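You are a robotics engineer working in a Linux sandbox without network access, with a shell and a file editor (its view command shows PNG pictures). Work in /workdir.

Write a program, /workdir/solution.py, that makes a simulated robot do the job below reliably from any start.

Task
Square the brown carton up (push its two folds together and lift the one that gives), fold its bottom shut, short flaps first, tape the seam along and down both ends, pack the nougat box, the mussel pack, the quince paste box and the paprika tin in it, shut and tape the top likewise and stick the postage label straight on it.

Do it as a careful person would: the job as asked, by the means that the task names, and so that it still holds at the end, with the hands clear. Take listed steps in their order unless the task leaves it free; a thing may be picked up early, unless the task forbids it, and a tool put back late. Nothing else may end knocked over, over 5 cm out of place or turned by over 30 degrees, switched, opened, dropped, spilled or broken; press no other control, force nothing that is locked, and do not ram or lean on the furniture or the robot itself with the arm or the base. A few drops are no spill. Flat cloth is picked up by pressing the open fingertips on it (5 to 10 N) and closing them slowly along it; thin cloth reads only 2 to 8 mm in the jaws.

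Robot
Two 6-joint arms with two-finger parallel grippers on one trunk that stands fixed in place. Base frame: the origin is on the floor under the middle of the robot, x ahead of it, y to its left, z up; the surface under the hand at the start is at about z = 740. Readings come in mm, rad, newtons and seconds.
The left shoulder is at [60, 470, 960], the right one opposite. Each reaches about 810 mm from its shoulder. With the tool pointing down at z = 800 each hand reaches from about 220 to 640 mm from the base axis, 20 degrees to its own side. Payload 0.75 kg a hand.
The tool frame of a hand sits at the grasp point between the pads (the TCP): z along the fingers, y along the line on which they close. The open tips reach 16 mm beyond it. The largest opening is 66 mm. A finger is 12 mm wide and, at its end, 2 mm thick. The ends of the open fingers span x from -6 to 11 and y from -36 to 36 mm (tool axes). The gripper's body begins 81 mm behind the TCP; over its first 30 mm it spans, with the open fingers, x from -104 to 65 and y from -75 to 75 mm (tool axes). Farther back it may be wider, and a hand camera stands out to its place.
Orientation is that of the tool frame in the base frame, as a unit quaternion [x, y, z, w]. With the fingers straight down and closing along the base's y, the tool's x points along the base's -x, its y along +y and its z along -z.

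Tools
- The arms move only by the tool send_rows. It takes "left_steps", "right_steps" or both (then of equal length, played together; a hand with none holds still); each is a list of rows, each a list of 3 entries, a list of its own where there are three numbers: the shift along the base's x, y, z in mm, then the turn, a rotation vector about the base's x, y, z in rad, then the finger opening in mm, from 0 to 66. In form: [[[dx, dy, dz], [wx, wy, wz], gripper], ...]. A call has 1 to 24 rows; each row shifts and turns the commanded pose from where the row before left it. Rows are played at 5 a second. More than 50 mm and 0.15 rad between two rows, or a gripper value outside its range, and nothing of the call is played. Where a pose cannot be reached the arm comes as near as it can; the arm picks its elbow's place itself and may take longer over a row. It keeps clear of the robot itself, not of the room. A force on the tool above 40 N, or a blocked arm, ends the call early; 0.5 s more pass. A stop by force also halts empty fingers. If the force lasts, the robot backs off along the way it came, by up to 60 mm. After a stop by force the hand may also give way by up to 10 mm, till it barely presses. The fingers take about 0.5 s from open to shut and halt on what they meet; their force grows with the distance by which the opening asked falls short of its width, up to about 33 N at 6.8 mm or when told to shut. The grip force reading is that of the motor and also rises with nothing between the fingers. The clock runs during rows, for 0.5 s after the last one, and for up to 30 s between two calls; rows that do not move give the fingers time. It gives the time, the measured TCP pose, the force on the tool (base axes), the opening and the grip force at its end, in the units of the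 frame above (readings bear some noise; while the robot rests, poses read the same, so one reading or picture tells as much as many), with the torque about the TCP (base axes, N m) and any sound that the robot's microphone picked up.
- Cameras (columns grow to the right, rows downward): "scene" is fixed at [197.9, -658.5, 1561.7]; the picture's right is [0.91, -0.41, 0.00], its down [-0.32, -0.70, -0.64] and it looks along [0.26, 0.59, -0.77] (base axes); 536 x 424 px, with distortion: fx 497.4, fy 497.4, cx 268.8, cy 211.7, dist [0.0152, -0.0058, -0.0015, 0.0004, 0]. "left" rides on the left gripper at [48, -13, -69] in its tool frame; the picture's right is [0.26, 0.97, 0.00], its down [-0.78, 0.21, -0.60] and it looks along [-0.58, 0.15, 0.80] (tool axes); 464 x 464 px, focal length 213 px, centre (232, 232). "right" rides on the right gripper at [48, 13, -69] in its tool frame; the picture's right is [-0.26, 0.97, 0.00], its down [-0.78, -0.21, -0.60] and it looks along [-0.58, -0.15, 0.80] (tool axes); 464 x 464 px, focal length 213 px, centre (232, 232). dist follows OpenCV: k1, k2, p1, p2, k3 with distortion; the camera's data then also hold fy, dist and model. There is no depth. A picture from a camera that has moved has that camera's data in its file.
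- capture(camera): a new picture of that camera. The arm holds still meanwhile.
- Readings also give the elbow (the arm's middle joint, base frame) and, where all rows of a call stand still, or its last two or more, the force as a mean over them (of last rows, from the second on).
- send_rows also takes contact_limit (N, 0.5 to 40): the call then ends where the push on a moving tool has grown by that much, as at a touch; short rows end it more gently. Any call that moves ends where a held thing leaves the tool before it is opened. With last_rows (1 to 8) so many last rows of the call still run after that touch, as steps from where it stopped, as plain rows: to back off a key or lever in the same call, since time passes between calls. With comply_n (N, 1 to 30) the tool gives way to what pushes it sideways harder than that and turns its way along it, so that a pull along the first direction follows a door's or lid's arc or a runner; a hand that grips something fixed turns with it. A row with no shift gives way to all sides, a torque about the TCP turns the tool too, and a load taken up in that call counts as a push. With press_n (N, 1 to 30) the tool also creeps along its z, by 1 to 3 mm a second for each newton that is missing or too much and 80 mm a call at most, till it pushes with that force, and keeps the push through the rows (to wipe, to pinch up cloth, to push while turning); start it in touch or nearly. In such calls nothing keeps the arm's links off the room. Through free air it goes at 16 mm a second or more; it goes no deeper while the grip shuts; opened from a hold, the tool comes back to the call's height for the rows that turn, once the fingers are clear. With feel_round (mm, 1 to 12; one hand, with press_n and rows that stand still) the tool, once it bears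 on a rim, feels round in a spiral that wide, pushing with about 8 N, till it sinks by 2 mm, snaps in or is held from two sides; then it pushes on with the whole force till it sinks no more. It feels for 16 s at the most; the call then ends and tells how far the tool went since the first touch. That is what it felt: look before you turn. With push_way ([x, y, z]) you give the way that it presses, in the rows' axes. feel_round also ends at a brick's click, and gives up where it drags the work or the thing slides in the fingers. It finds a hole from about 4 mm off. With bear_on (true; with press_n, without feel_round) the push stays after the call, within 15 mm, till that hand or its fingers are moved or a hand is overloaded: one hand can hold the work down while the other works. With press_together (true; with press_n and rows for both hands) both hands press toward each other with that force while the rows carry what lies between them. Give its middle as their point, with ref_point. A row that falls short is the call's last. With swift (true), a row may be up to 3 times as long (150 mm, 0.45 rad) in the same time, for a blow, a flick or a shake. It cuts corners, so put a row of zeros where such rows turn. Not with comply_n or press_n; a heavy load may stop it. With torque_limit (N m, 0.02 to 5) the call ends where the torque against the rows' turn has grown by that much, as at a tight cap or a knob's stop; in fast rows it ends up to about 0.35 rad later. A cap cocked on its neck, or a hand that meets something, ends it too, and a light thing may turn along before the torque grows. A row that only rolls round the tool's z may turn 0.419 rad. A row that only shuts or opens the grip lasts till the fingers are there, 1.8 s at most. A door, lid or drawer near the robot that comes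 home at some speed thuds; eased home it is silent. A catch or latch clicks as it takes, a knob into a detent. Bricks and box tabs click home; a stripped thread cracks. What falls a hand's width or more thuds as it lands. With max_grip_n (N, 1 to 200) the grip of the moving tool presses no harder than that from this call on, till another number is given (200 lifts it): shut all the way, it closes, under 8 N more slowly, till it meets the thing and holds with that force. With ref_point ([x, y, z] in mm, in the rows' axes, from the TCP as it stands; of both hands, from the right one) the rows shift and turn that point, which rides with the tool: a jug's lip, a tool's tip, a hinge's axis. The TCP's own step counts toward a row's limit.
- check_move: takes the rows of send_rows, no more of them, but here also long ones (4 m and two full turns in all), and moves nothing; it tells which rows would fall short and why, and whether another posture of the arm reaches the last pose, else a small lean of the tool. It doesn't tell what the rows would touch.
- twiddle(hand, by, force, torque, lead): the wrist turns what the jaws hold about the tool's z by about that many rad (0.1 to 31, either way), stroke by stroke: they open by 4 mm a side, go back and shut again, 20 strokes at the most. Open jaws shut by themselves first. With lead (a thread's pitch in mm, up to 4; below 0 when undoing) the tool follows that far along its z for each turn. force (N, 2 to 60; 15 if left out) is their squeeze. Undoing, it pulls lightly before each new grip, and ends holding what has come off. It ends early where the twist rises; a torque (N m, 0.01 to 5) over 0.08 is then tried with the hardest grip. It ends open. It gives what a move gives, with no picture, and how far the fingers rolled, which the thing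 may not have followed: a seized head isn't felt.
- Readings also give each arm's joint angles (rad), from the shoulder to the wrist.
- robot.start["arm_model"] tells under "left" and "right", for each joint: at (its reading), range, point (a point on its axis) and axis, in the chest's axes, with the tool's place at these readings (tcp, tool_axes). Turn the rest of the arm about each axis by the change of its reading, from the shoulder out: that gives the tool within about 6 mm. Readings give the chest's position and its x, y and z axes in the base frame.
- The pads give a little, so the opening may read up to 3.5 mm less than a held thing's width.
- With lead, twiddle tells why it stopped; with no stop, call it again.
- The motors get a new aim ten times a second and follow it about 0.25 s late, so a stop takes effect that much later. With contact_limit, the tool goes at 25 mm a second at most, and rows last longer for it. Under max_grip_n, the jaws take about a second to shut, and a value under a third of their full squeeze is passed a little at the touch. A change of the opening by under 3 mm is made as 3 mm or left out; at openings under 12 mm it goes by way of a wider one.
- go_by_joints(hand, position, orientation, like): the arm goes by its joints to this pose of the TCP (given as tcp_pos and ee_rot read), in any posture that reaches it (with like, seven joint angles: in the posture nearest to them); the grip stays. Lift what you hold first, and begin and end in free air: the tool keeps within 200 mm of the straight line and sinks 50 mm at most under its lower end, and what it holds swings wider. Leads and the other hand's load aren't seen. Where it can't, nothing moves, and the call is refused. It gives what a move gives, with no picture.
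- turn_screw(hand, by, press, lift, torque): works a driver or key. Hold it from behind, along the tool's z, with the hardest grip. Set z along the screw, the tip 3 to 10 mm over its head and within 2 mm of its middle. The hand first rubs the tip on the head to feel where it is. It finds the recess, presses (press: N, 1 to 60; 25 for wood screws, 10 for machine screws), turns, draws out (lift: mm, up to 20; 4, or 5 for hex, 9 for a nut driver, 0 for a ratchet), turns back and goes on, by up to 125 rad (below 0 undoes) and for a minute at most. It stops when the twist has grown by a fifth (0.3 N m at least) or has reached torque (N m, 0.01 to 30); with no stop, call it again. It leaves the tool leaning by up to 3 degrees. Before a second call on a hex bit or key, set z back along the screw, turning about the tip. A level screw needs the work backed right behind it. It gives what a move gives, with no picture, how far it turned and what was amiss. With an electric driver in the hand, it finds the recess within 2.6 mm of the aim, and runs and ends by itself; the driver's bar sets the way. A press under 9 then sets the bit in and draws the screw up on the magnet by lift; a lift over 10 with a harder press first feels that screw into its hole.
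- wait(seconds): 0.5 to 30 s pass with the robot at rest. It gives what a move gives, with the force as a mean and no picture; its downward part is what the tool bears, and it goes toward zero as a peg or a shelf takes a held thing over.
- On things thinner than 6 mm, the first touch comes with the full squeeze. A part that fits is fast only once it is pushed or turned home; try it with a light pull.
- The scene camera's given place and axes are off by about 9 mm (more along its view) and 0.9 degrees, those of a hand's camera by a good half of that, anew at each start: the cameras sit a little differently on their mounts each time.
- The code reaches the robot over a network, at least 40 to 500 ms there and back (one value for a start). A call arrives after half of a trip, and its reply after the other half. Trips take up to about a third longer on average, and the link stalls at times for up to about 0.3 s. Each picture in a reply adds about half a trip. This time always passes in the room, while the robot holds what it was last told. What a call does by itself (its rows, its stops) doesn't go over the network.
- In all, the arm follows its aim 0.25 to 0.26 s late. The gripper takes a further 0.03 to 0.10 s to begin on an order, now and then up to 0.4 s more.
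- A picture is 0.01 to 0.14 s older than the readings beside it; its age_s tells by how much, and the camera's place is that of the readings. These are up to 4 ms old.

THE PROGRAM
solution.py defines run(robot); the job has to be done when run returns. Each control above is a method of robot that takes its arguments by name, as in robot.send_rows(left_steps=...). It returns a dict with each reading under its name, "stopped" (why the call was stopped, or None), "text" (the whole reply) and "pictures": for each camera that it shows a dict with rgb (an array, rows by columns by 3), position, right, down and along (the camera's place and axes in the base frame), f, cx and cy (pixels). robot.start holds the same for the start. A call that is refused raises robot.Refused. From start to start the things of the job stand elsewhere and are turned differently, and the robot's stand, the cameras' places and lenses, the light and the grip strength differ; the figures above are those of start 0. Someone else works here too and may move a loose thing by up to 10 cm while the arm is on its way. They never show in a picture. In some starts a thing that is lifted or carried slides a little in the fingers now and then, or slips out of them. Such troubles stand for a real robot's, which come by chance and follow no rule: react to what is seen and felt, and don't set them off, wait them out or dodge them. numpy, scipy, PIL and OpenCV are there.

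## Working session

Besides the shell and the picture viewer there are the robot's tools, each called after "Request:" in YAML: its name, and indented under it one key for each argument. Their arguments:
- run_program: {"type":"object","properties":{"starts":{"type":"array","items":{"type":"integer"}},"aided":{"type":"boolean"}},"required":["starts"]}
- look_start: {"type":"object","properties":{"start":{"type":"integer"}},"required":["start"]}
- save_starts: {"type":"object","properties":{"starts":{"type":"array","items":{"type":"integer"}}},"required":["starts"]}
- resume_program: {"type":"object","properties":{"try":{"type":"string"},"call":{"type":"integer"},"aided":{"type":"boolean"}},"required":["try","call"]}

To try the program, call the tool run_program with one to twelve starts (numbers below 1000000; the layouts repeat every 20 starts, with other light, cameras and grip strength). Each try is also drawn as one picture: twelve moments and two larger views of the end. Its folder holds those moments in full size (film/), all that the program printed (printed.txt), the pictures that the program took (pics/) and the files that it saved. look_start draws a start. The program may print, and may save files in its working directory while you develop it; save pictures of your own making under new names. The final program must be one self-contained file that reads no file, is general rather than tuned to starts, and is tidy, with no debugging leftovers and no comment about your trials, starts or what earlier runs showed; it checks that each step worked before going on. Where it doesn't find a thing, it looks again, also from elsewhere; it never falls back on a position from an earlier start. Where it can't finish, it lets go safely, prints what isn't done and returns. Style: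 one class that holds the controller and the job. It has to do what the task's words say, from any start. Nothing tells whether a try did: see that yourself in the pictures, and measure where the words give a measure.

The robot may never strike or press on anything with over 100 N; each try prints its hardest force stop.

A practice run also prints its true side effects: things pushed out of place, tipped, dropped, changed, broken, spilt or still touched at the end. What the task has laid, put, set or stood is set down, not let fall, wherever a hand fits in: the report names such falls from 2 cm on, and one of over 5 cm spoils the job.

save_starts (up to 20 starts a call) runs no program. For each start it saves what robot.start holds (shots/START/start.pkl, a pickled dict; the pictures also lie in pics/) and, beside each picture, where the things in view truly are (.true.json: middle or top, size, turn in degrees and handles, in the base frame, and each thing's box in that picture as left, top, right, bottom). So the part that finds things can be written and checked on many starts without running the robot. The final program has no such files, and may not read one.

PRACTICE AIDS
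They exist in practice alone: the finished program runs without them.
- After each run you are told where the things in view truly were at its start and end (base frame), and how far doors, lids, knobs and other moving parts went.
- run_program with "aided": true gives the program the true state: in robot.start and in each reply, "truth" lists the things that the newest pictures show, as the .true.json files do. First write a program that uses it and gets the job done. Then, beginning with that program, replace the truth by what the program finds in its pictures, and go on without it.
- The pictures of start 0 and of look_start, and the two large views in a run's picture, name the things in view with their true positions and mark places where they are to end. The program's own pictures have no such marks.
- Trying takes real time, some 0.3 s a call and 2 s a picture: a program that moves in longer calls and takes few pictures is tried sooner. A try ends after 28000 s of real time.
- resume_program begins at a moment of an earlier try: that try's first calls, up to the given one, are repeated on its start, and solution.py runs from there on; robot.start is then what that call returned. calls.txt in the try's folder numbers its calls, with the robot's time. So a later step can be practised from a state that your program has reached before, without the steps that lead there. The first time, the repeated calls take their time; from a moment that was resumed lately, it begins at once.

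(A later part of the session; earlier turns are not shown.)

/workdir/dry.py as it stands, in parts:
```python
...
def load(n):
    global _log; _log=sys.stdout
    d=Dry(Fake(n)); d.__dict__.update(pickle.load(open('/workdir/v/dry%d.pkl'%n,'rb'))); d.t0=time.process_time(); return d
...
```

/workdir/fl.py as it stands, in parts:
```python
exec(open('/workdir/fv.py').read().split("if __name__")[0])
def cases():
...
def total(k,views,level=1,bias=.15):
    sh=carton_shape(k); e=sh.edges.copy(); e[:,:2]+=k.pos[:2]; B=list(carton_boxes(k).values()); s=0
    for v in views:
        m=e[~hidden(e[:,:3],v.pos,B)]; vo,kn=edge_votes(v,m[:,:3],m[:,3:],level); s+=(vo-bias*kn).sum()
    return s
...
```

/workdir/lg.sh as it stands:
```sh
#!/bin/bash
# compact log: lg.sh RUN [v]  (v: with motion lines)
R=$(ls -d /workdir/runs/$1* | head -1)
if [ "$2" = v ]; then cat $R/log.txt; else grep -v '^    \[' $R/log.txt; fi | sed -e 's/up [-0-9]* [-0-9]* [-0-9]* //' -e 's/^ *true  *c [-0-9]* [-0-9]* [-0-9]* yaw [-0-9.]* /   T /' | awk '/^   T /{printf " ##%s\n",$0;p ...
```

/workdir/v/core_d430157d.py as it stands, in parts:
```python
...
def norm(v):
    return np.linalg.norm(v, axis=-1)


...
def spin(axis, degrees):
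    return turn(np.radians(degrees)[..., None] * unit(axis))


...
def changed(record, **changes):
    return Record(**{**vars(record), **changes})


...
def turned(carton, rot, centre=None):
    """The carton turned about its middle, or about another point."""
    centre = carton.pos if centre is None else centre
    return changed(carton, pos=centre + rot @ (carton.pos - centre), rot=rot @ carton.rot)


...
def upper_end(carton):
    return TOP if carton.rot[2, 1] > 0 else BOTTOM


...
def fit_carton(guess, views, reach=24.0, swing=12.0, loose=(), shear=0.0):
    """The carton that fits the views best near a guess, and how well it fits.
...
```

Request:
run_program:
  starts: [1,2,3,5]
  aided: true

```text
start 1: the program ran to its end; ended at 501 s after 226 calls; force stops 0; side effects: none; picture: runs/092_start1/film.png
truly, at the start (base frame, mm): brown carton middle [490.0, -156.0, 742.0], turned -72.0 degrees; nougat box middle [343.0, 158.0, 759.0], turned -87.0 degrees; brown carton inside top [450.0, -168.0, 816.0], turned -72.0 degrees; mussel pack middle [428.0, 174.0, 762.0], turned -92.0 degrees; quince paste box middle [530.0, 51.0, 766.0], turned -93.0 degrees; paprika tin middle [410.0, 49.0, 781.0], turned -83.0 degrees; postage label middle [543.0, 176.0, 823.0], turned -89.0 degrees; parcel board middle [469.0, 125.0, 744.0], turned -89.0 degrees; label feeder middle [569.0, 176.0, 785.0], turned -89.0 degrees; brown carton left bottom flap middle [403.0, -149.0, 748.0], turned to 0.0 degrees (shut 90.0, open 0.0); brown carton front bottom flap middle [409.0, -181.0, 742.0], turned to 0.0 degrees (shut 90.0, open 0.0); brown carton left wall middle [480.0, -125.0, 748.0], turned to 2.0 degrees (shut 90.0, open 0.0); brown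 carton back bottom flap middle [452.0, -319.0, 751.0], turned to 0.0 degrees (shut 90.0, open 0.0); brown carton back wall middle [534.0, -294.0, 751.0], turned to 178.0 degrees (shut 90.0, open 0.0); brown carton left top flap middle [557.0, -100.0, 748.0], turned to 0.0 degrees (shut 90.0, open 0.0); brown carton front top flap middle [571.0, -130.0, 742.0], turned to 0.0 degrees (shut 90.0, open 0.0)
truly, at the end (base frame, mm): brown carton middle [354.0, -269.0, 861.0], turned -12.0 degrees; nougat box middle [343.0, 158.0, 759.0], turned -87.0 degrees; brown carton inside top [370.0, -197.0, 904.0], turned -12.0 degrees; mussel pack middle [428.0, 174.0, 762.0], turned -92.0 degrees; quince paste box middle [530.0, 51.0, 766.0], turned -93.0 degrees; paprika tin middle [410.0, 49.0, 781.0], turned -83.0 degrees; postage label middle [543.0, 176.0, 823.0], turned -89.0 degrees; brown carton front bottom flap middle [354.0, -269.0, 947.0], turned to 0.1 degrees (shut 90.0, open 0.0); brown carton back bottom flap middle [393.0, -125.0, 947.0], turned to -1.5 degrees (shut 90.0, open 0.0); brown carton left bottom flap middle [270.0, -175.0, 943.0], turned to 1.3 degrees (shut 90.0, open 0.0); brown carton back wall middle [392.0, -125.0, 861.0], turned to 92.7 degrees (shut 90.0, open 0.0); brown carton left wall middle [269.0, -174.0, 861.0], turned to 87.3 degrees (shut 90.0, open 0.0); brown carton right bottom flap middle [442.0, -211.0, 900.0], turned to 99.6 degrees (shut 90.0, open 0.0); brown carton front top flap middle [354.0, -269.0, 776.0], turned to 0.4 degrees (shut 90.0, open 0.0); brown carton left top flap middle [268.0, -174.0, 780.0], turned to -0.8 degrees (shut 90.0, open 0.0); brown carton back top flap middle [392.0, -126.0, 776.0], turned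 to 1.3 degrees (shut 90.0, open 0.0)
truly, parts that move: brown carton left bottom flap turns from 90 (shut) to 0 (open) degrees: 0 at the start, 0 to 3.5 on the way, 1.3 at the end; brown carton front bottom flap turns from 90 (shut) to 0 (open) degrees: 0 at the start, -0.5 to 0.1 on the way, 0.1 at the end; brown carton left wall turns from 90 (shut) to 0 (open) degrees: 2 at the start, 2 to 135 on the way, 87.3 at the end; brown carton back bottom flap turns from 90 (shut) to 0 (open) degrees: 0 at the start, -1.5 to 0.5 on the way, -1.5 at the end; brown carton back wall turns from 90 (shut) to 0 (open) degrees: 178 at the start, 45 to 178 on the way, 92.7 at the end; brown carton left top flap turns from 90 (shut) to 0 (open) degrees: 0 at the start, -0.8 to 0 on the way, -0.8 at the end; brown carton front top flap turns from 90 (shut) to 0 (open) degrees: 0 at the start, 0 to 1.4 on the way, 0.4 at the end; brown carton back top flap turns from 90 (shut) to 0 (open) degrees: -0 at the start, -0.3 to 1.5 on the way, 1.3 at the end
crease: the carton has moved
crease: the carton has moved
crease: the carton has moved
crease: the carton has moved

start 2: the program ran to its end; ended at 981 s after 537 calls; force stops 0; side effects: none; picture: runs/092_start2/film.png
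truly, at the start (base frame, mm): brown carton middle [450.0, -105.0, 742.0], turned -74.0 degrees; nougat box middle [337.0, 97.0, 759.0], turned -7.0 degrees; brown carton inside top [410.0, -117.0, 816.0], turned -74.0 degrees; mussel pack middle [335.0, 184.0, 762.0], turned -12.0 degrees; quince paste box middle [474.0, 263.0, 766.0], turned -13.0 degrees; paprika tin middle [456.0, 145.0, 781.0], turned -3.0 degrees; postage label middle [353.0, 297.0, 823.0], turned -9.0 degrees; label feeder middle [357.0, 323.0, 785.0], turned -9.0 degrees; parcel board middle [391.0, 215.0, 744.0], turned -9.0 degrees; brown carton left bottom flap middle [363.0, -96.0, 748.0], turned to 0.0 degrees (shut 90.0, open 0.0); brown carton front bottom flap middle [369.0, -128.0, 742.0], turned to 0.0 degrees (shut 90.0, open 0.0); brown carton left wall middle [441.0, -74.0, 748.0], turned to 2.0 degrees (shut 90.0, open 0.0); brown carton left top flap middle [519.0, -51.0, 748.0], turned to 0.0 degrees (shut 90.0, open 0.0); brown carton back bottom flap middle [409.0, -268.0, 751.0], turned to 0.0 degrees (shut 90.0, open 0.0); brown carton front top flap middle [532.0, -81.0, 742.0], turned to 0.0 degrees (shut 90.0, open 0.0); brown carton back wall middle [490.0, -244.0, 751.0], turned to 178.0 degrees (shut 90.0, open 0.0)
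truly, at the end (base frame, mm): brown carton middle [394.0, -339.0, 790.0], turned 172.0 degrees; nougat box middle [341.0, -260.0, 758.0], turned -95.0 degrees; brown carton inside top [403.0, -265.0, 748.0], turned 172.0 degrees; mussel pack middle [464.0, -270.0, 761.0], turned -96.0 degrees; quince paste box middle [406.0, -233.0, 762.0], turned -7.0 degrees; paprika tin middle [283.0, -69.0, 759.0], turned -65.0 degrees; postage label middle [353.0, 297.0, 823.0], turned -9.0 degrees; brown carton front top flap middle [390.0, -368.0, 861.0], turned to -51.8 degrees (shut 90.0, open 0.0); brown carton right top flap middle [294.0, -251.0, 871.0], turned to -0.0 degrees (shut 90.0, open 0.0); red tape gun middle [432.0, -505.0, 777.0], turned -4.0 degrees; tape gun board middle [426.0, -520.0, 744.0], turned -94.0 degrees; label feeder middle [357.0, 323.0, 785.0], turned -9.0 degrees; brown carton left top flap middle [506.0, -279.0, 871.0], turned to -0.0 degrees (shut 90.0, open 0.0); brown carton right wall middle [295.0, -251.0, 790.0], turned to 87.5 degrees (shut 90.0, open 0.0); brown carton front bottom flap middle [399.0, -302.0, 742.0], turned to 90.3 degrees (shut 90.0, open 0.0); brown carton right bottom flap middle [331.0, -254.0, 746.0], turned to 89.9 degrees (shut 90.0, open 0.0)
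truly, parts that move: brown carton left bottom flap turns from 90 (shut) to 0 (open) degrees: 0 at the start, 0 to 154.1 on the way, 89.9 at the end; brown carton front bottom flap turns from 90 (shut) to 0 (open) degrees: 0 at the start, 0 to 90.5 on the way, 90.3 at the end; brown carton left wall turns from 90 (shut) to 0 (open) degrees: 2 at the start, 2 to 135 on the way, 87.5 at the end; brown carton left top flap turns from 90 (shut) to 0 (open) degrees: 0 at the start, 0 to 0 on the way, -0 at the end; brown carton back bottom flap turns from 90 (shut) to 0 (open) degrees: 0 at the start, -1.5 to 90.4 on the way, 90.3 at the end; brown carton front top flap turns from 90 (shut) to 0 (open) degrees: 0 at the start, -93.6 to 2 on the way, -51.8 at the end; brown carton back wall turns from 90 (shut) to 0 (open) degrees: 178 at the start, 45 to 178 on the way, 92.5 at the end; brown carton back top flap turns from 90 (shut) to 0 (open) degrees: 0 at the start, -88.2 to 3 on the way, -48.8 at the end
pack_next: the quince paste box was missed
pack_next: stopped in row 5 (right hand): the held thing left the tool; the commanded pose is now the measured one
Stopped, as the paprika tin is not to be found. Not done: packing it, shutting and taping its top, sticking the label on.

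start 3: the program ran to its end; ended at 742 s after 383 calls; force stops 0; side effects: none; picture: runs/092_start3/film.png
truly, at the start (base frame, mm): brown carton middle [474.0, -138.0, 742.0], turned -100.0 degrees; nougat box middle [382.0, 156.0, 759.0], turned -87.0 degrees; brown carton inside top [433.0, -130.0, 816.0], turned -100.0 degrees; mussel pack middle [467.0, 173.0, 762.0], turned -92.0 degrees; quince paste box middle [569.0, 50.0, 766.0], turned -93.0 degrees; paprika tin middle [449.0, 47.0, 781.0], turned -83.0 degrees; postage label middle [582.0, 175.0, 823.0], turned -89.0 degrees; brown carton back bottom flap middle [364.0, -265.0, 751.0], turned to 0.0 degrees (shut 90.0, open 0.0); brown carton front bottom flap middle [391.0, -123.0, 742.0], turned to 0.0 degrees (shut 90.0, open 0.0); brown carton back wall middle [448.0, -281.0, 751.0], turned to 178.0 degrees (shut 90.0, open 0.0); brown carton left bottom flap middle [400.0, -91.0, 748.0], turned to 0.0 degrees (shut 90.0, open 0.0); brown carton left wall middle [480.0, -106.0, 748.0], turned to 2.0 degrees (shut 90.0, open 0.0); brown carton back top flap middle [532.0, -296.0, 751.0], turned to 0.0 degrees (shut 90.0, open 0.0); parcel board middle [508.0, 123.0, 744.0], turned -89.0 degrees; brown carton front top flap middle [558.0, -154.0, 742.0], turned to 0.0 degrees (shut 90.0, open 0.0); brown carton left top flap middle [560.0, -121.0, 748.0], turned to 0.0 degrees (shut 90.0, open 0.0)
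truly, at the end (base frame, mm): brown carton middle [364.0, -232.0, 861.0], turned -26.0 degrees; nougat box middle [382.0, 156.0, 759.0], turned -87.0 degrees; brown carton inside top [396.0, -165.0, 904.0], turned -26.0 degrees; mussel pack middle [467.0, 173.0, 762.0], turned -92.0 degrees; quince paste box middle [569.0, 50.0, 766.0], turned -93.0 degrees; paprika tin middle [449.0, 47.0, 781.0], turned -83.0 degrees; postage label middle [582.0, 175.0, 823.0], turned -89.0 degrees; brown carton front bottom flap middle [380.0, -199.0, 909.0], turned to 90.3 degrees (shut 90.0, open 0.0); red tape gun middle [506.0, -539.0, 777.0], turned -5.0 degrees; tape gun board middle [500.0, -549.0, 744.0], turned -94.0 degrees; brown carton right bottom flap middle [463.0, -196.0, 905.0], turned to 91.0 degrees (shut 90.0, open 0.0); brown carton front top flap middle [364.0, -232.0, 776.0], turned to 1.1 degrees (shut 90.0, open 0.0); brown carton left bottom flap middle [336.0, -137.0, 905.0], turned to 90.4 degrees (shut 90.0, open 0.0); brown carton right wall middle [495.0, -213.0, 861.0], turned to 87.4 degrees (shut 90.0, open 0.0); brown carton back bottom flap middle [418.0, -135.0, 909.0], turned to 90.4 degrees (shut 90.0, open 0.0); brown carton left wall middle [303.0, -120.0, 861.0], turned to 87.4 degrees (shut 90.0, open 0.0)
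truly, parts that move: brown carton back bottom flap turns from 90 (shut) to 0 (open) degrees: 0 at the start, -6.1 to 90.4 on the way, 90.4 at the end; brown carton front bottom flap turns from 90 (shut) to 0 (open) degrees: 0 at the start, -0.1 to 90.4 on the way, 90.3 at the end; brown carton back wall turns from 90 (shut) to 0 (open) degrees: 178 at the start, 45 to 178 on the way, 92.6 at the end; brown carton left bottom flap turns from 90 (shut) to 0 (open) degrees: 0 at the start, 0 to 151.7 on the way, 90.4 at the end; brown carton left wall turns from 90 (shut) to 0 (open) degrees: 2 at the start, 2 to 135 on the way, 87.4 at the end; brown carton back top flap turns from 90 (shut) to 0 (open) degrees: 0 at the start, 0 to 2.4 on the way, 0.3 at the end; brown carton front top flap turns from 90 (shut) to 0 (open) degrees: 0 at the start, -0.3 to 1.1 on the way, 1.1 at the end; brown carton left top flap turns from 90 (shut) to 0 (open) degrees: 0 at the start, -0.6 to 0.1 on the way, -0.6 at the end
open_up: the carton did not open
seal: the tape does not reach down both ends
Stopped, as there is no room to work on the carton. Not done: shutting and taping its bottom, turning it over, packing it, shutting and taping its top, sticking the label on.

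start 5: the program ran to its end; ended at 474 s after 246 calls; force stops 1, the hardest at 40 N; side effects: pc board1 was pushed out of place; picture: runs/092_start5/film.png
truly, at the start (base frame, mm): brown carton middle [358.0, -229.0, 742.0], turned -94.0 degrees; nougat box middle [448.0, 209.0, 759.0], turned 174.0 degrees; brown carton inside top [316.0, -226.0, 816.0], turned -94.0 degrees; mussel pack middle [452.0, 122.0, 762.0], turned 169.0 degrees; quince paste box middle [315.0, 40.0, 766.0], turned 168.0 degrees; paprika tin middle [331.0, 159.0, 781.0], turned 178.0 degrees; postage label middle [437.0, 8.0, 823.0], turned 172.0 degrees; brown carton left wall middle [360.0, -196.0, 748.0], turned to 2.0 degrees (shut 90.0, open 0.0); brown carton left top flap middle [441.0, -202.0, 748.0], turned to 0.0 degrees (shut 90.0, open 0.0); brown carton left bottom flap middle [279.0, -191.0, 748.0], turned to 0.0 degrees (shut 90.0, open 0.0); brown carton front top flap middle [443.0, -235.0, 742.0], turned to 0.0 degrees (shut 90.0, open 0.0); brown carton front bottom flap middle [273.0, -223.0, 742.0], turned to 0.0 degrees (shut 90.0, open 0.0); brown carton back wall middle [348.0, -374.0, 751.0], turned to 178.0 degrees (shut 90.0, open 0.0); label feeder middle [433.0, -17.0, 785.0], turned 172.0 degrees; brown carton back top flap middle [433.0, -379.0, 751.0], turned to 0.0 degrees (shut 90.0, open 0.0); brown carton back bottom flap middle [263.0, -368.0, 751.0], turned to 0.0 degrees (shut 90.0, open 0.0)
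truly, at the end (base frame, mm): nougat box middle [372.0, 309.0, 759.0], turned -172.0 degrees; brown carton inside top [328.0, -102.0, 816.0], turned -81.0 degrees; mussel pack middle [397.0, 226.0, 762.0], turned -177.0 degrees; quince paste box middle [284.0, 111.0, 766.0], turned -177.0 degrees; paprika tin middle [270.0, 232.0, 781.0], turned -168.0 degrees; postage label middle [409.0, 112.0, 823.0], turned -174.0 degrees; brown carton left bottom flap middle [285.0, -76.0, 749.0], turned to -0.6 degrees (shut 90.0, open 0.0); brown carton back bottom flap middle [308.0, -252.0, 751.0], turned to 0.3 degrees (shut 90.0, open 0.0); brown carton left wall middle [365.0, -64.0, 748.0], turned to 2.0 degrees (shut 90.0, open 0.0); label feeder middle [412.0, 86.0, 785.0], turned -174.0 degrees; brown carton front bottom flap middle [286.0, -109.0, 742.0], turned to 0.7 degrees (shut 90.0, open 0.0); brown carton back wall middle [392.0, -239.0, 751.0], turned to 178.0 degrees (shut 90.0, open 0.0); brown carton left top flap middle [445.0, -52.0, 749.0], turned to -0.9 degrees (shut 90.0, open 0.0); brown carton front top flap middle [454.0, -83.0, 742.0], turned to 1.1 degrees (shut 90.0, open 0.0); brown carton back top flap middle [476.0, -226.0, 751.0], turned to 0.2 degrees (shut 90.0, open 0.0); parcel board middle [351.0, 181.0, 744.0], turned -174.0 degrees
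truly, parts that move: brown carton left wall turns from 90 (shut) to 0 (open) degrees: 2 at the start, 2 to 13 on the way, 2 at the end; brown carton left top flap turns from 90 (shut) to 0 (open) degrees: 0 at the start, -0.9 to 1.5 on the way, -0.9 at the end; brown carton left bottom flap turns from 90 (shut) to 0 (open) degrees: 0 at the start, -0.6 to 0.5 on the way, -0.6 at the end; brown carton front top flap turns from 90 (shut) to 0 (open) degrees: 0 at the start, -1.1 to 1.1 on the way, 1.1 at the end; brown carton front bottom flap turns from 90 (shut) to 0 (open) degrees: 0 at the start, -0.1 to 0.7 on the way, 0.7 at the end; brown carton back wall turns from 90 (shut) to 0 (open) degrees: 178 at the start, 167 to 178 on the way, 178 at the end; brown carton back top flap turns from 90 (shut) to 0 (open) degrees: 0 at the start, -0.4 to 0.2 on the way, 0.2 at the end; brown carton back bottom flap turns from 90 (shut) to 0 (open) degrees: 0 at the start, 0 to 0.3 on the way, 0.3 at the end
open_up: the carton is not as it should be
open_up: the carton did not open
open_up: the carton is not as it should be
drag: stopped in row 2 (left hand): the force on the tool passed its limit at 40 N (the readings are from after the stop); the commanded pose is now the measured one
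```

```bash
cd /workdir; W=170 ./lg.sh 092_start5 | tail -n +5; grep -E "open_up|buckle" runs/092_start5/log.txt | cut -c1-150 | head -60
```

```text
== squaring the carton up t 116
  place 332 -292 -86 strain 7.9 now 347 -303 86 strain 10.8 (15 s)
CK drag 332 -292 call 55 t 147
   [62] fit 0.38 c 348 -301 744 yaw -94.2 th 0 fl 0 0 0 0 | 0 0 0 0 (lrs, 0 s) ##   T th 2 fl 0 0 0 0 | 0 -0 0 0  err 1 -0 -3 0.2
   flat e 0.60 c 0.60 c 335 -288 744 yaw -86.3 th 0 fl 0 0 0 0 | 0 0 0 0 | true c 335 -290 747 yaw -86.5 up 0 -0 100 th 2 fl -0 0 0 0 | 0 -0 0 0
CK open_up  call 73 t 171
   [81] fit 0.42 c 336 -290 744 yaw -86.8 th 0 fl 0 0 0 0 | 0 0 0 0 (lrs, 1 s) ##   T th 2 fl -0 0 0 0 | 0 -0 0 0  err 1 0 -3 -0.2
   [98] fit 0.29 c 321 -267 767 yaw -88.6 th 18 fl 0 0 0 0 | 0 0 0 0 (lrs, 2 s) ##   T th 2 fl 0 0 0 0 | 0 -0 0 0  err -13 -1 20 -1.8
   [103] fit 0.25 c 322 -267 767 yaw -88.1 th 18 fl 0 0 0 0 | 0 0 0 0 (lrslrs, 6 s) ##   T th 2 fl 0 0 0 0 | 0 -0 0 0  err -12 -0 20 -1.2
  FAILED open_up  : the carton is not as it should be @ see_carton:1355 < open_up:1727
   flat e 0.59 c 0.63 c 336 -267 744 yaw -87.7 th 0 fl 0 0 0 0 | 0 0 0 0 | true c 334 -267 747 yaw -86.9 up 0 -0 100 th 2 fl 0 0 0 0 | 0 -0 0 0
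  place 334 -297 -86 strain 8.1 now 336 -267 -88 strain 13.9 (14 s)
CK drag 334 -297 call 109 t 252
   [116] fit 0.38 c 335 -268 744 yaw -86.6 th 0 fl 0 0 0 0 | 0 0 0 0 (lrs, 1 s) ##   T th 2 fl 0 0 0 0 | 0 0 0 0  err 1 -1 -3 0.3
   flat e 0.61 c 0.60 c 333 -294 744 yaw -84.6 th 0 fl 0 0 0 0 | 0 0 0 0 | true c 333 -296 747 yaw -85.0 up 0 -0 100 th 2 fl -0 0 0 0 | 0 0 0 0
CK open_up  call 127 t 273
   [134] fit 0.44 c 334 -297 744 yaw -85.1 th 0 fl 0 0 0 0 | 0 0 0 0 (lrs, 1 s) ##   T th 2 fl -0 0 0 0 | 0 0 0 0  err 1 -1 -3 -0.1
  FAILED open_up  : the carton did not open @ open_up:1719
   flat e 0.63 c 0.51 c 317 -269 744 yaw -81.7 th 0 fl 0 0 0 0 | 0 0 0 0 | true c 316 -270 747 yaw -81.6 up 0 -0 100 th 2 fl 0 0 0 0 | 0 0 0 0
  place 443 -292 -73 strain 8.2 now 317 -269 -82 strain inf (12 s)
CK drag 443 -292 call 164 t 338
   [170] fit 0.40 c 317 -270 744 yaw -82.1 th 0 fl 0 0 0 0 | 0 0 0 0 (lrs, 0 s) ##   T th 2 fl 0 0 0 0 | 0 0 0 0  err 1 0 -3 -0.6
   flat e 0.60 c 0.58 c 408 -289 744 yaw -74.4 th 0 fl 0 0 0 0 | 0 0 0 0 | true c 408 -289 747 yaw -74.7 up -0 0 100 th 2 fl 0 0 0 0 | 0 0 0 0
CK open_up  call 185 t 366
   [193] fit 0.45 c 410 -290 744 yaw -74.7 th 0 fl 0 0 0 0 | 0 0 0 0 (lrs, 0 s) ##   T th 2 fl 0 0 0 0 | 0 0 0 0  err 2 -1 -3 -0.0
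   [210] fit 0.19 c 388 -245 816 yaw -81.5 th 84 fl 0 0 0 0 | 0 0 0 0 (lrs, 1 s) ##   T th 2 fl 1 0 0 -1 | 1 0 0 -1  err 14 -79 69 0.1
   [215] fit 0.26 c 369 -175 767 yaw -82.4 th 18 fl 0 0 0 0 | 0 0 0 0 (lrslrs, 4 s) ##   T th 2 fl 1 0 0 -1 | 1 0 0 -1  err -5 -9 20 -0.9
  FAILED open_up  : the carton is not as it should be @ see_carton:1355 < open_up:1727
   flat e 0.64 c 0.66 c 374 -164 744 yaw -81.6 th 0 fl 0 0 0 0 | 0 0 0 0 | true c 374 -166 747 yaw -81.6 up 0 0 100 th 2 fl 1 0 0 -1 | 1 0 0 -1
  place 403 -290 -40 strain 5.7 now 374 -164 -82 strain inf (10 s)
CK drag 403 -290 call 221 t 441
   [231] fit 0.39 c 375 -166 744 yaw -81.1 th 0 fl 0 0 0 0 | 0 0 0 0 (lrs, 0 s) ##   T th 2 fl 1 0 0 -1 | 1 0 0 -1  err 1 0 -3 0.5
  [237] STOPPED stopped in row 2 (left hand): the force on the tool passed its limit at 40 N (the readings are from after the stop); the commanded pose is n
  FAILED drag 403 -290 : stopped in row 2 (left hand): the force on the tool passed its limit at 40 N (the readings are from after the stop); the commanded pose is now th
   flat e 0.60 c 0.63 c 378 -169 744 yaw -82.5 th 0 fl 0 0 0 0 | 0 0 0 0 | true c 376 -168 747 yaw -81.7 up 0 -0 100 th 2 fl 1 0 0 -1 | 1 0 0 -1
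CK drag 403 -290 call 246 t 474
end t 474 calls 246
CK open_up  call 73 t 171
    [82] open_up:1709 l 288 -91 758 e 1 1 6 F -8 18 14 gap 0.0 | r 344 -451 765 e -2 0 5 F -11 -3 31 
    [83] open_up:1714 l 287 -89 758 e 1 2 0 F 7 -16 -7 gap 0.0 | r 342 -450 770 e -4 1 -3 F 8 -2 -8 
    [84] buckle:1690 l 287 -89 758 e 0 3 1 F 5 -10 -6 gap 0.0 | r 343 -427 772 e -1 -0 -1 F 10 -2 -8 
    [85] buckle:1691 l 287 -89 760 e 0 2 2 F -2 6 -5 gap 0.0 | r 340 -424 772 e -4 3 -2 F 10 -3 -7 
    [86] buckle:1693 l 288 -93 763 e 1 -2 5 F 4 -3 -4 gap 0.0 | r 341 -419 799 e -3 3 -1 F 2 -6 -9 
    [87] buckle:1697 l 283 -104 770 e -3 -12 13 F 0 0 -5 gap 0.0 | r 339 -410 801 e -5 12 1 F 5 -1 -7 
    [88] buckle:1698 l 287 -95 766 e 1 -3 8 F 2 -7 -4 gap 0.0 | r 340 -400 852 e -3 3 -2 F 0 1 -9 
    [89] open_up:1720 l 289 -91 765 e 2 0 7 F 1 -3 -3 gap 0.0 | r 339 -369 889 e -2 -0 -1 F 0 1 -7 
    [90] open_up:1721 l 286 -74 811 e 0 2 -2 F 7 -15 -5 gap 0.0 | r 332 -263 913 e -1 -0 -1 F -8 -4 1 
    [92] open_up:1723 l 288 -126 807 e -1 -0 0 F -8 16 3 gap 0.0 | r 340 -383 889 e -1 0 -0 F 1 1 5 
    [93] open_up:1725 l 289 -95 875 e 2 2 -1 F 7 -16 -4 gap 0.0 | r 342 -429 963 e -2 -1 -2 F 2 0 -8 
  FAILED open_up  : the carton is not as it should be @ see_carton:1355 < open_up:1727
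CK open_up  call 127 t 273
    [135] open_up:1709 l 280 -98 758 e 2 0 6 F -8 20 14 gap 0.0 | r 343 -454 765 e -5 2 5 F -16 -3 34 
    [136] open_up:1714 l 280 -100 758 e 2 -1 0 F 7 -13 -7 gap 0.0 | r 341 -454 770 e -7 2 -3 F 7 -1 -9 
    [137] buckle:1690 l 279 -99 758 e 1 -0 0 F 5 -11 -6 gap 0.0 | r 343 -431 771 e -3 1 -2 F 9 -1 -7 
    [138] buckle:1691 l 279 -98 758 e 1 0 0 F 4 -6 -6 gap 0.0 | r 341 -429 770 e -5 2 -3 F 5 -5 -7 
    [139] buckle:1693 l 279 -98 758 e 1 0 0 F 7 -8 -4 gap 0.0 | r 341 -427 799 e -4 0 -2 F 1 -12 -8 
    [140] buckle:1697 l 279 -98 758 e 1 -0 1 F 4 2 -6 gap 0.0 | r 342 -427 801 e -3 1 0 F 9 -19 -4 
    [141] buckle:1698 l 280 -95 758 e 1 4 0 F 6 -6 -2 gap 0.0 | r 346 -418 853 e 2 -9 -1 F 3 -14 -5 
    [142] buckle:1701 l 279 -95 759 e 1 4 1 F 4 -6 -5 gap 0.0 | r 342 -430 772 e -3 2 -1 F 1 -0 6 
    [143] open_up:1714 l 279 -95 759 e 1 3 1 F 4 -6 -4 gap 0.0 | r 347 -454 771 e -1 2 0 F -9 2 4 
    [144] buckle:1690 l 279 -95 759 e 1 3 2 F 3 -5 -4 gap 0.0 | r 342 -430 769 e -3 2 -2 F 8 0 -7 
    [145] buckle:1691 l 278 -97 761 e -1 1 3 F -2 3 -5 gap 0.0 | r 341 -427 769 e -4 4 -2 F 9 -2 -8 
    [146] buckle:1693 l 277 -103 766 e -1 -5 9 F -0 2 -6 gap 0.0 | r 339 -420 797 e -6 8 -2 F -1 0 -9 
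    [147] buckle:1701 l 278 -101 765 e -0 -3 8 F 6 -14 -3 gap 0.0 | r 343 -432 769 e -2 -1 -0 F 1 -0 5 
    [148] open_up:1714 l 278 -100 765 e -0 -1 7 F 3 -8 -3 gap 0.0 | r 346 -456 773 e -2 1 -1 F -1 1 -9 
    [149] buckle:1690 l 279 -99 765 e 1 -1 7 F 3 -8 -2 gap 0.0 | r 344 -432 772 e -2 -1 -2 F 8 -1 -8 
    [150] buckle:1691 l 279 -99 765 e 0 -1 8 F -1 4 -4 gap 0.0 | r 342 -428 772 e -4 3 -2 F 8 -1 -9 
    [151] buckle:1693 l 277 -104 768 e -1 -5 10 F 4 -8 -6 gap 0.0 | r 339 -420 798 e -6 8 -2 F 1 -1 -9 
    [152] buckle:1701 l 279 -99 766 e 1 -1 8 F 2 -5 -2 gap 0.0 | r 342 -432 771 e -3 -0 -1 F 0 0 5 
    [153] open_up:1714 l 279 -99 766 e 1 -1 8 F 2 -5 -2 gap 0.0 | r 347 -455 767 e -1 1 0 F -7 2 4 
    [154] buckle:1690 l 279 -99 766 e 1 -1 8 F 2 -3 -2 gap 0.0 | r 343 -431 766 e -3 0 -1 F 8 -1 -7 
    [155] buckle:1691 l 278 -100 767 e 0 -1 9 F -2 3 -2 gap 0.0 | r 342 -427 766 e -3 5 -0 F 4 0 -7 
    [156] buckle:1693 l 278 -105 770 e -0 -6 13 F -2 5 -4 gap 0.0 | r 339 -419 792 e -6 9 -1 F -1 -1 -9 
    [157] buckle:1701 l 279 -101 768 e 1 -3 10 F 5 -10 -3 gap 0.0 | r 345 -431 765 e -1 0 0 F 0 0 9 
    [158] open_up:1718 l 279 -99 800 e 1 -0 -3 F -0 1 -7 gap 0.0 | r 345 -457 806 e -3 -1 -4 F -0 1 -9 
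  FAILED open_up  : the carton did not open @ open_up:1719
CK open_up  call 185 t 366
    [194] open_up:1709 l 319 -106 758 e 2 1 6 F -7 16 14 gap 0.0 | r 487 -436 764 e 0 1 5 F -8 -1 11 
    [195] open_up:1714 l 319 -106 758 e 2 2 0 F 6 -14 -5 gap 0.0 | r 484 -437 772 e -2 0 -1 F 7 -1 -7 
    [196] buckle:1690 l 319 -105 758 e 1 2 1 F 6 -12 -5 gap 0.0 | r 481 -419 772 e 1 -7 -1 F 13 -6 -7 
    [197] buckle:1691 l 318 -106 759 e 0 1 1 F 7 -16 -6 gap 0.0 | r 480 -419 772 e -0 -6 -1 F 13 -11 -4 
    [198] buckle:1693 l 317 -109 761 e -0 -2 3 F -1 4 -6 gap 0.0 | r 474 -415 797 e -5 -6 -4 F -0 -15 -7 
    [199] buckle:1697 l 317 -117 770 e -0 -9 13 F 0 1 -5 gap 0.0 | r 471 -398 801 e -8 11 1 F 2 -8 -5 
    [200] buckle:1698 l 316 -112 769 e -1 -4 12 F -0 -1 -1 gap 0.0 | r 470 -393 851 e -4 -2 -2 F -1 -4 -6 
    [201] open_up:1720 l 316 -108 770 e -1 -1 12 F -2 4 2 gap 0.0 | r 471 -380 893 e 7 -22 3 F 4 -16 0 
    [202] open_up:1721 l 317 -88 810 e 4 5 -2 F 6 -12 -4 gap 0.0 | r 447 -279 917 e 11 -23 4 F 15 -15 5 
    [204] open_up:1723 l 323 -140 807 e -3 0 0 F -8 20 2 gap 0.0 | r 470 -373 889 e 2 -1 0 F -11 0 0 
    [205] open_up:1725 l 317 -110 875 e -1 2 -1 F 6 -17 -4 gap 0.0 | r 480 -414 963 e -0 -0 -1 F 2 -0 -7 
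  FAILED open_up  : the carton is not as it should be @ see_carton:1355 < open_up:1727
```

```bash
cd /workdir; for s in 1 2 3; do echo "-- $s"; grep -E "open_up|buckle" runs/092_start$s/log.txt | cut -c5-150 | grep -v -E "open_up:172[35]" | sed 's/gap 0.0//'; done
```

```text
-- 1
pen_up  call 77 t 196
[83] open_up:1709 l 347 -69 760 e 0 -2 7 F -9 18 12  | r 535 -379 768 e 1 -2 6 F -5 -2 15 
[84] open_up:1714 l 346 -67 760 e -1 -0 -0 F 8 -16 -7  | r 534 -379 776 e 0 -2 -0 F 13 2 -5 
[85] buckle:1690 l 346 -66 761 e -1 0 0 F 6 -10 -6  | r 521 -356 777 e -0 -0 1 F 14 1 -5 
[86] buckle:1691 l 345 -65 760 e -1 1 -0 F -2 4 -6  | r 520 -354 777 e -1 2 1 F 13 -2 -5 
[87] buckle:1693 l 344 -67 762 e -2 -0 1 F -7 10 -4  | r 515 -355 803 e -5 -3 -0 F 9 -8 -6 
[88] buckle:1697 l 346 -68 763 e -1 -2 3 F -13 20 -3  | r 515 -354 806 e -4 -2 3 F 9 -16 -4 
[89] buckle:1698 l 345 -68 762 e -2 -1 2 F 5 -9 -6  | r 509 -338 858 e -1 -1 1 F 1 -3 -6 
[90] open_up:1720 l 344 -65 762 e -3 2 1 F -1 2 -4  | r 492 -311 893 e 1 -4 -0 F 13 -1 -3 
[91] open_up:1721 l 338 -52 817 e -1 1 2 F 3 -4 -3  | r 450 -237 921 e 13 -21 4 F 18 -10 5 
-- 2
pen_up  call 55 t 148
[61] open_up:1709 l 414 12 762 e 0 -2 9 F -13 16 16  | r 508 -334 768 e -1 2 7 F -5 -3 16 
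[62] open_up:1714 l 412 13 762 e -1 -1 0 F 11 -11 -6  | r 507 -335 774 e -3 1 -3 F 8 2 -7 
[63] buckle:1690 l 412 13 763 e -1 -1 0 F 8 -9 -7  | r 502 -313 775 e -1 -1 -1 F 10 0 -6 
[64] buckle:1691 l 412 14 763 e -2 -0 1 F 5 -2 -6  | r 502 -312 776 e -1 -0 -1 F 15 -3 -5 
[65] buckle:1693 l 412 13 763 e -2 -1 1 F 5 1 -5  | r 502 -311 803 e 0 -3 -1 F 2 -11 -7 
[66] buckle:1697 l 413 13 764 e 0 -1 2 F -12 23 -4  | r 502 -308 807 e 1 0 4 F 10 -15 -4 
[67] buckle:1698 l 412 13 764 e -1 -1 2 F 5 -3 -7  | r 497 -292 857 e 1 -2 -0 F 1 -3 -6 
[68] open_up:1720 l 411 16 762 e -2 2 0 F 9 -8 -6  | r 490 -263 893 e 3 -6 -1 F 1 -4 -5 
[69] open_up:1721 l 411 34 813 e 1 5 -5 F 10 -8 -8  | r 463 -156 923 e 4 -2 6 F -8 -7 5 
-- 3
pen_up  call 71 t 171
[79] open_up:1709 l 403 -31 759 e -1 -3 8 F -11 16 15  | r 441 -390 766 e 0 -1 8 F -14 -3 23 
[80] open_up:1714 l 402 -30 760 e -2 -2 1 F 9 -12 -8  | r 440 -390 774 e -1 -1 -1 F 9 1 -6 
[81] buckle:1690 l 401 -29 761 e -2 -1 2 F 8 -12 -6  | r 441 -364 776 e 1 -0 1 F -10 -3 3 
[82] buckle:1691 l 400 -31 763 e -3 -3 4 F 6 -4 -5  | r 441 -360 776 e 1 3 1 F -3 -3 5 
[83] buckle:1693 l 394 -39 767 e -10 -11 8 F 3 -3 -4  | r 437 -350 803 e -3 11 1 F -2 -0 -8 
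[84] buckle:1701 l 399 -33 766 e -4 -6 8 F 8 -14 -5  | r 439 -365 773 e -1 -1 0 F 3 2 4 
[85] open_up:1714 l 399 -33 766 e -4 -6 8 F 8 -13 -5  | r 440 -390 770 e -1 -1 -1 F 2 -0 3 
[86] buckle:1690 l 400 -32 766 e -4 -5 7 F 8 -10 -5  | r 440 -364 771 e -0 -0 -0 F -8 -4 4 
[87] buckle:1691 l 398 -33 767 e -6 -6 8 F 1 -1 -2  | r 440 -358 771 e 0 6 -0 F -1 -2 3 
[88] buckle:1693 l 395 -39 770 e -8 -12 11 F 0 1 -3  | r 437 -349 799 e -3 11 1 F -2 -1 -8 
[89] buckle:1701 l 403 -33 770 e -1 -6 11 F 6 -8 -4  | r 438 -363 769 e -2 1 -1 F 1 1 4 
[90] open_up:1714 l 402 -33 769 e -1 -5 10 F 7 -9 -3  | r 440 -389 772 e -1 -0 -1 F 10 1 -7 
[91] buckle:1690 l 402 -32 769 e -1 -5 10 F 6 -9 -4  | r 441 -364 773 e 1 -0 -0 F -10 -2 3 
[92] buckle:1691 l 399 -34 769 e -4 -7 11 F -1 4 -3  | r 439 -357 773 e -0 7 -0 F -5 -2 4 
[93] buckle:1693 l 396 -39 771 e -8 -11 12 F -2 3 -4  | r 437 -350 802 e -3 10 1 F -3 -1 -7 
[94] buckle:1701 l 402 -32 769 e -1 -4 11 F 8 -10 -3  | r 440 -366 771 e 0 -2 -1 F 2 0 4 
[95] open_up:1714 l 402 -32 769 e -1 -4 11 F 7 -9 -3  | r 441 -386 767 e -0 3 0 F 2 4 5 
[96] buckle:1690 l 402 -31 769 e -1 -4 11 F 6 -8 -3  | r 440 -364 767 e 1 0 0 F -6 -1 4 
[97] buckle:1691 l 399 -34 770 e -4 -6 11 F -4 7 -2  | r 441 -358 767 e 2 6 1 F -1 -1 3 
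[98] buckle:1693 l 396 -40 773 e -7 -13 15 F 0 0 -2  | r 437 -349 795 e -3 11 2 F -1 -1 -7 
[99] buckle:1701 l 401 -34 771 e -3 -6 12 F 6 -10 -3  | r 439 -364 767 e -0 -0 2 F 2 1 8 
[100] open_up:1718 l 400 -31 806 e -4 -4 2 F 1 -2 -5  | r 440 -389 810 e -1 0 -0 F -2 1 -7 
ILED open_up  : the carton did not open @ open_up:1719
pen_up  call 106 t 231
[114] open_up:1709 l 402 -5 758 e 1 -1 7 F -13 16 14  | r 439 -367 766 e 1 -2 8 F -12 -4 25 
[115] open_up:1714 l 401 -4 759 e 0 0 1 F 10 -14 -7  | r 439 -368 772 e 0 -3 -3 F 6 -0 -7 
[116] buckle:1690 l 401 -3 760 e -0 1 2 F 8 -12 -7  | r 437 -341 774 e 0 -1 -1 F -9 -4 4 
[117] buckle:1691 l 400 -4 760 e -2 0 2 F 7 -4 -4  | r 439 -339 774 e 2 2 -0 F -10 -6 5 
[118] buckle:1693 l 400 -7 764 e -2 -3 6 F -2 9 -4  | r 437 -333 802 e 0 4 -0 F -1 -7 -7 
[119] buckle:1697 l 393 -20 770 e -8 -16 12 F 1 -1 -6  | r 434 -318 805 e -3 19 3 F -2 -0 -8 
[120] buckle:1698 l 400 -12 769 e -1 -8 11 F 4 -6 -3  | r 435 -314 855 e -1 3 -0 F -2 0 -8 
[121] open_up:1720 l 402 -6 766 e 1 -2 8 F 10 -14 -2  | r 435 -284 890 e -0 -1 -2 F -1 -0 -7 
[122] open_up:1721 l 400 12 812 e -1 -0 -1 F 9 -12 -6  | r 429 -178 915 e -1 -1 -1 F -8 -4 1 
pen_up  call 169 t 342
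[178] open_up:1709 l 421 -36 758 e -0 -2 8 F -10 15 14  | r 501 -390 766 e 2 -2 8 F -17 -4 21 
[179] open_up:1714 l 420 -34 758 e -2 -0 -0 F 10 -14 -7  | r 498 -391 772 e -0 -2 -2 F -0 -1 -6 
[180] buckle:1690 l 420 -34 759 e -2 0 0 F 8 -10 -7  | r 496 -363 777 e 3 0 2 F 13 1 -4 
[181] buckle:1691 l 419 -33 759 e -3 1 1 F 3 -0 -6  | r 494 -361 776 e 1 3 1 F 13 -2 -7 
[182] buckle:1693 l 419 -34 760 e -2 -0 2 F -3 11 -5  | r 495 -360 804 e 2 0 2 F 2 -10 -7 
[183] buckle:1697 l 420 -37 761 e -2 -3 3 F -6 20 -4  | r 495 -359 807 e 2 1 5 F 0 -18 -3 
[184] buckle:1698 l 419 -36 762 e -2 -2 3 F 1 -1 -5  | r 490 -342 857 e 1 -0 2 F -0 -3 -6 
[185] open_up:1720 l 420 -33 761 e -1 1 2 F 8 -9 -4  | r 484 -311 893 e 3 -3 1 F 0 -3 -6 
[186] open_up:1721 l 420 -14 809 e 2 4 -4 F 10 -10 -5  | r 465 -207 921 e 5 -3 6 F -8 -7 5 
```

```bash
cd /workdir; W=170 ./lg.sh 092_start1 | tail -n 32 | head -22
```

```text
   [134] fit 0.46 c 426 -246 864 yaw -59.8 th 84 fl 0 0 0 0 | 0 0 0 0 (lrs, 2 s) ##   T th 85 fl 0 0 -1 2 | 1 0 0 -1  err -0 0 0 -0.0
== shutting and taping its bottom t 311
  place 368 -201 -11 strain 5.2 now 426 -246 -60 strain inf (9 s)
CK carry 368 -201 call 135 t 325
   [139] fit 0.42 c 426 -246 864 yaw -59.8 th 84 fl 0 0 0 0 | 0 0 0 0 (lrs, 0 s) ##   T th 85 fl 0 0 -1 2 | 1 0 0 -1  err -1 0 0 -0.1
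   [149] fit 0.38 c 368 -203 864 yaw -10.3 th 84 fl 0 3 0 0 | 0 0 0 0 (lrs, 2 s) ##   T th 84 fl 0 0 -1 2 | 1 0 0 -1  err -0 0 0 -0.1
CK crease 1 call 150 t 349
   [157] fit 0.33 c 368 -203 864 yaw -10.1 th 84 fl 0 3 0 0 | 0 0 0 0 (lrs, 0 s) ##   T th 84 fl 0 0 -1 2 | 1 0 0 -1  err 0 -0 0 0.1
  [162] STOPPED stopped in row 1 (right hand): the held thing left the tool; the commanded pose is now the measured one
   [171] fit 0.40 c 374 -200 864 yaw -12.6 th 86 fl 0 102 -3 0 | 0 0 0 0 (lrs, 2 s) ##   T th 87 fl 0 100 -2 1 | 0 0 1 -1  err -1 -0 0 0.3
CK crease 3 call 172 t 392
   [178] fit 0.23 c 374 -201 864 yaw -13.1 th 86 fl 0 102 -3 0 | 0 0 0 0 (lrs, 0 s) ##   T th 87 fl 0 100 -2 1 | 0 0 1 -1  err -0 -2 0 -0.3
   [178] fit 0.34 c 282 -328 864 yaw 3.1 th 86 fl 0 102 -3 0 | 0 0 0 0 (lrs, 1 s) ##   T th 87 fl 0 100 -2 1 | 0 0 1 -1  err -92 -129 0 16.0
  FAILED crease 3 : the carton has moved @ check_carton:1365 < set_about:1418 < crease:1872
   [184] fit 0.40 c 374 -200 864 yaw -12.4 th 86 fl 0 102 -3 0 | 0 0 0 0 (lrs, 3 s) ##   T th 87 fl 0 100 -2 1 | 0 0 1 -1  err -0 -0 0 0.5
CK crease 3 call 185 t 418
   [193] fit 0.23 c 373 -201 864 yaw -13.1 th 86 fl 0 102 -3 0 | 0 0 0 0 (lrs, 0 s) ##   T th 87 fl 0 100 -2 1 | 0 0 1 -1  err -1 -1 0 -0.3
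   [193] fit 0.34 c 282 -329 864 yaw 3.1 th 86 fl 0 102 -3 0 | 0 0 0 0 (lrs, 1 s) ##   T th 87 fl 0 100 -2 1 | 0 0 1 -1  err -92 -130 0 16.0
  FAILED crease 3 : the carton has moved @ check_carton:1365 < set_about:1418 < crease:1872
   [199] fit 0.39 c 374 -200 864 yaw -12.4 th 86 fl 0 102 -3 0 | 0 0 0 0 (lrs, 2 s) ##   T th 87 fl 0 100 -2 1 | 0 0 1 -1  err -0 -0 0 0.5
CK crease 3 call 200 t 448
   [206] fit 0.23 c 374 -201 864 yaw -13.2 th 86 fl 0 102 -3 0 | 0 0 0 0 (lrs, 0 s) ##   T th 87 fl 0 100 -2 1 | 0 0 1 -1  err -0 -1 0 -0.4
```

```bash
cd /workdir; export OMP_NUM_THREADS=1 OPENBLAS_NUM_THREADS=1; cat > ck1.py <<'EOF'
exec(open('/workdir/fl.py').read().split("if __name__")[0])
rng=np.random.default_rng(int(sys.argv[1])); R=[]
fs=sorted(glob.glob('/workdir/runs/09*/fit_*.pkl'))
for f in fs[int(sys.argv[1])::2]:
    d=pickle.load(open(f,'rb')); t=d['true']
    if t is None or d['f'].get('reach',1) or t.res>6: continue
    V=[fat(v,d['white']) for v in d['views']]; g=d['guesses'][0]
    if norm(g.pos-t.pos)>8 or np.abs(g.flaps-t.flaps)[upper_end(t)].max()>20: continue
    a=fit_carton(g,V,reach=0,swing=0); row=[a.score,total(a,V)]
    if a.score<.3:
        o=fit_carton(g,V,reach=112,swing=20); row+=[o.score,total(o,V),norm(o.pos-t.pos)]
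    else: row+=[0,0,0]
    an=rng.random()*6.28; m=changed(turned(g,spin(Z,rng.normal()*6)),pos=g.pos+rng.uniform(25,100)*vec(np.cos(an),np.sin(an),0))
    b=fit_carton(m,V,reach=0,swing=0); o=fit_carton(m,V,reach=112,swing=20)
    row+=[b.score,total(b,V),norm(b.pos-t.pos),o.score,total(o,V),norm(o.pos-t.pos)]
    print(f[14:-4].replace('_start',':').replace('/fit_',':'),'still %.2f %3.0f | %.2f %3.0f d%3.0f  || moved %.2f %3.0f d%3.0f | %.2f %3.0f d%3.0f'%tuple(row),flush=True)
EOF
(python3 ck1.py 0 > v/c0.txt & python3 ck1.py 1 > v/c1.txt; wait); cat v/c0.txt v/c1.txt | sort -k3 -n | cut -c1-100
```

```text
Traceback (most recent call last):
Traceback (most recent call last):
  File "/workdir/ck1.py", line 1, in <module>
    exec(open('/workdir/fl.py').read().split("if __name__")[0])
    ~~~~^^^^^^^^^^^^^^^^^^^^^^^^^^^^^^^^^^^^^^^^^^^^^^^^^^^^^^^
  File "<string>", line 1
    exec(open('/workdir/fv.py').read().split("
                                             ^
SyntaxError: unterminated string literal (detected at line 1)
  File "/workdir/ck1.py", line 1, in <module>
    exec(open('/workdir/fl.py').read().split("if __name__")[0])
    ~~~~^^^^^^^^^^^^^^^^^^^^^^^^^^^^^^^^^^^^^^^^^^^^^^^^^^^^^^^
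  File "<string>", line 1
    exec(open('/workdir/fv.py').read().split("
                                             ^
SyntaxError: unterminated string literal (detected at line 1)
```

```bash
cd /workdir; export OMP_NUM_THREADS=1 OPENBLAS_NUM_THREADS=1; sed -i '1s/.*/from fl import */' ck1.py; (python3 ck1.py 0 > v/c0.txt & python3 ck1.py 1 > v/c1.txt; wait); cat v/c0.txt v/c1.txt | sort -k3 -n | cut -c1-100 | awk 'NR<22 || NR%4==0'; cat v/c0.txt v/c1.txt | wc -l
```

```text
091:14:0177 still 0.29  91 | 0.29  92 d  4  || moved 0.08 -26 d 94 | 0.29  93 d  4
092:2:0275 still 0.29  55 | 0.29  55 d  2  || moved 0.14   7 d 49 | 0.29  55 d  2
091:4:0173 still 0.30  58 | 0.00   0 d  0  || moved 0.04 -20 d 65 | 0.30  57 d  2
091:0:0061 still 0.31  82 | 0.00   0 d  0  || moved 0.31  81 d  5 | 0.31  83 d  3
091:0:0121 still 0.31  68 | 0.00   0 d  0  || moved 0.21  30 d 77 | 0.31  69 d  3
091:14:0154 still 0.33 129 | 0.00   0 d  0  || moved 0.18  30 d 65 | 0.33 129 d  3
092:1:0157 still 0.33  80 | 0.00   0 d  0  || moved 0.08 -19 d 50 | 0.33  81 d  2
092:3:0252 still 0.33  85 | 0.00   0 d  0  || moved 0.33  84 d  1 | 0.33  84 d  1
092:3:0273 still 0.33  64 | 0.00   0 d  0  || moved 0.12   7 d 36 | 0.33  64 d  2
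091:0:0163 still 0.34  81 | 0.00   0 d  0  || moved 0.14  10 d 84 | 0.34  81 d  4
091:0:0317 still 0.34  75 | 0.00   0 d  0  || moved 0.16  17 d 49 | 0.34  76 d  5
091:9:0241 still 0.34 101 | 0.00   0 d  0  || moved 0.13   4 d 92 | 0.34 101 d  3
092:2:0102 still 0.34 146 | 0.00   0 d  0  || moved 0.34 146 d  1 | 0.34 146 d  1
092:3:0236 still 0.34 102 | 0.00   0 d  0  || moved 0.14  10 d 69 | 0.34 101 d  1
091:14:0194 still 0.35 140 | 0.00   0 d  0  || moved 0.13  -8 d 50 | 0.34 136 d  2
092:2:0309 still 0.35 109 | 0.00   0 d  0  || moved 0.07 -26 d 81 | 0.35 109 d  1
090:6:0560 still 0.36  96 | 0.00   0 d  0  || moved 0.17  17 d 52 | 0.36  97 d  2
090:6:0667 still 0.36  66 | 0.00   0 d  0  || moved 0.02 -37 d 92 | 0.36  66 d  1
091:14:0061 still 0.36  89 | 0.00   0 d  0  || moved 0.05 -27 d 93 | 0.36  89 d  3
092:2:0119 still 0.36 164 | 0.00   0 d  0  || moved 0.36 163 d  2 | 0.36 163 d  2
091:4:0121 still 0.37 179 | 0.00   0 d  0  || moved 0.07 -40 d 95 | 0.37 177 d  1
091:0:0386 still 0.38 119 | 0.00   0 d  0  || moved 0.38 120 d  1 | 0.38 120 d  1
091:9:0122 still 0.38 164 | 0.00   0 d  0  || moved 0.12  -9 d109 | 0.38 165 d  1
092:5:0062 still 0.38 111 | 0.00   0 d  0  || moved 0.04 -39 d 76 | 0.38 111 d  3
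091:4:0076 still 0.39 132 | 0.00   0 d  0  || moved 0.15   6 d 71 | 0.39 129 d  3
092:3:0218 still 0.39 178 | 0.00   0 d  0  || moved 0.16  21 d 37 | 0.40 178 d  1
091:0:0225 still 0.40 188 | 0.00   0 d  0  || moved 0.40 188 d  1 | 0.40 188 d  1
092:5:0170 still 0.40 126 | 0.00   0 d  0  || moved 0.07 -31 d 91 | 0.40 127 d  3
092:1:0139 still 0.42 198 | 0.00   0 d  0  || moved 0.22  56 d 32 | 0.42 198 d  1
090:6:0524 still 0.43 136 | 0.00   0 d  0  || moved 0.43 136 d  1 | 0.43 136 d  2
091:9:0104 still 0.44 209 | 0.00   0 d  0  || moved 0.12 -15 d 87 | 0.43 209 d  1
091:4:0102 still 0.45 212 | 0.00   0 d  0  || moved 0.23  76 d 73 | 0.45 212 d  1
67
```

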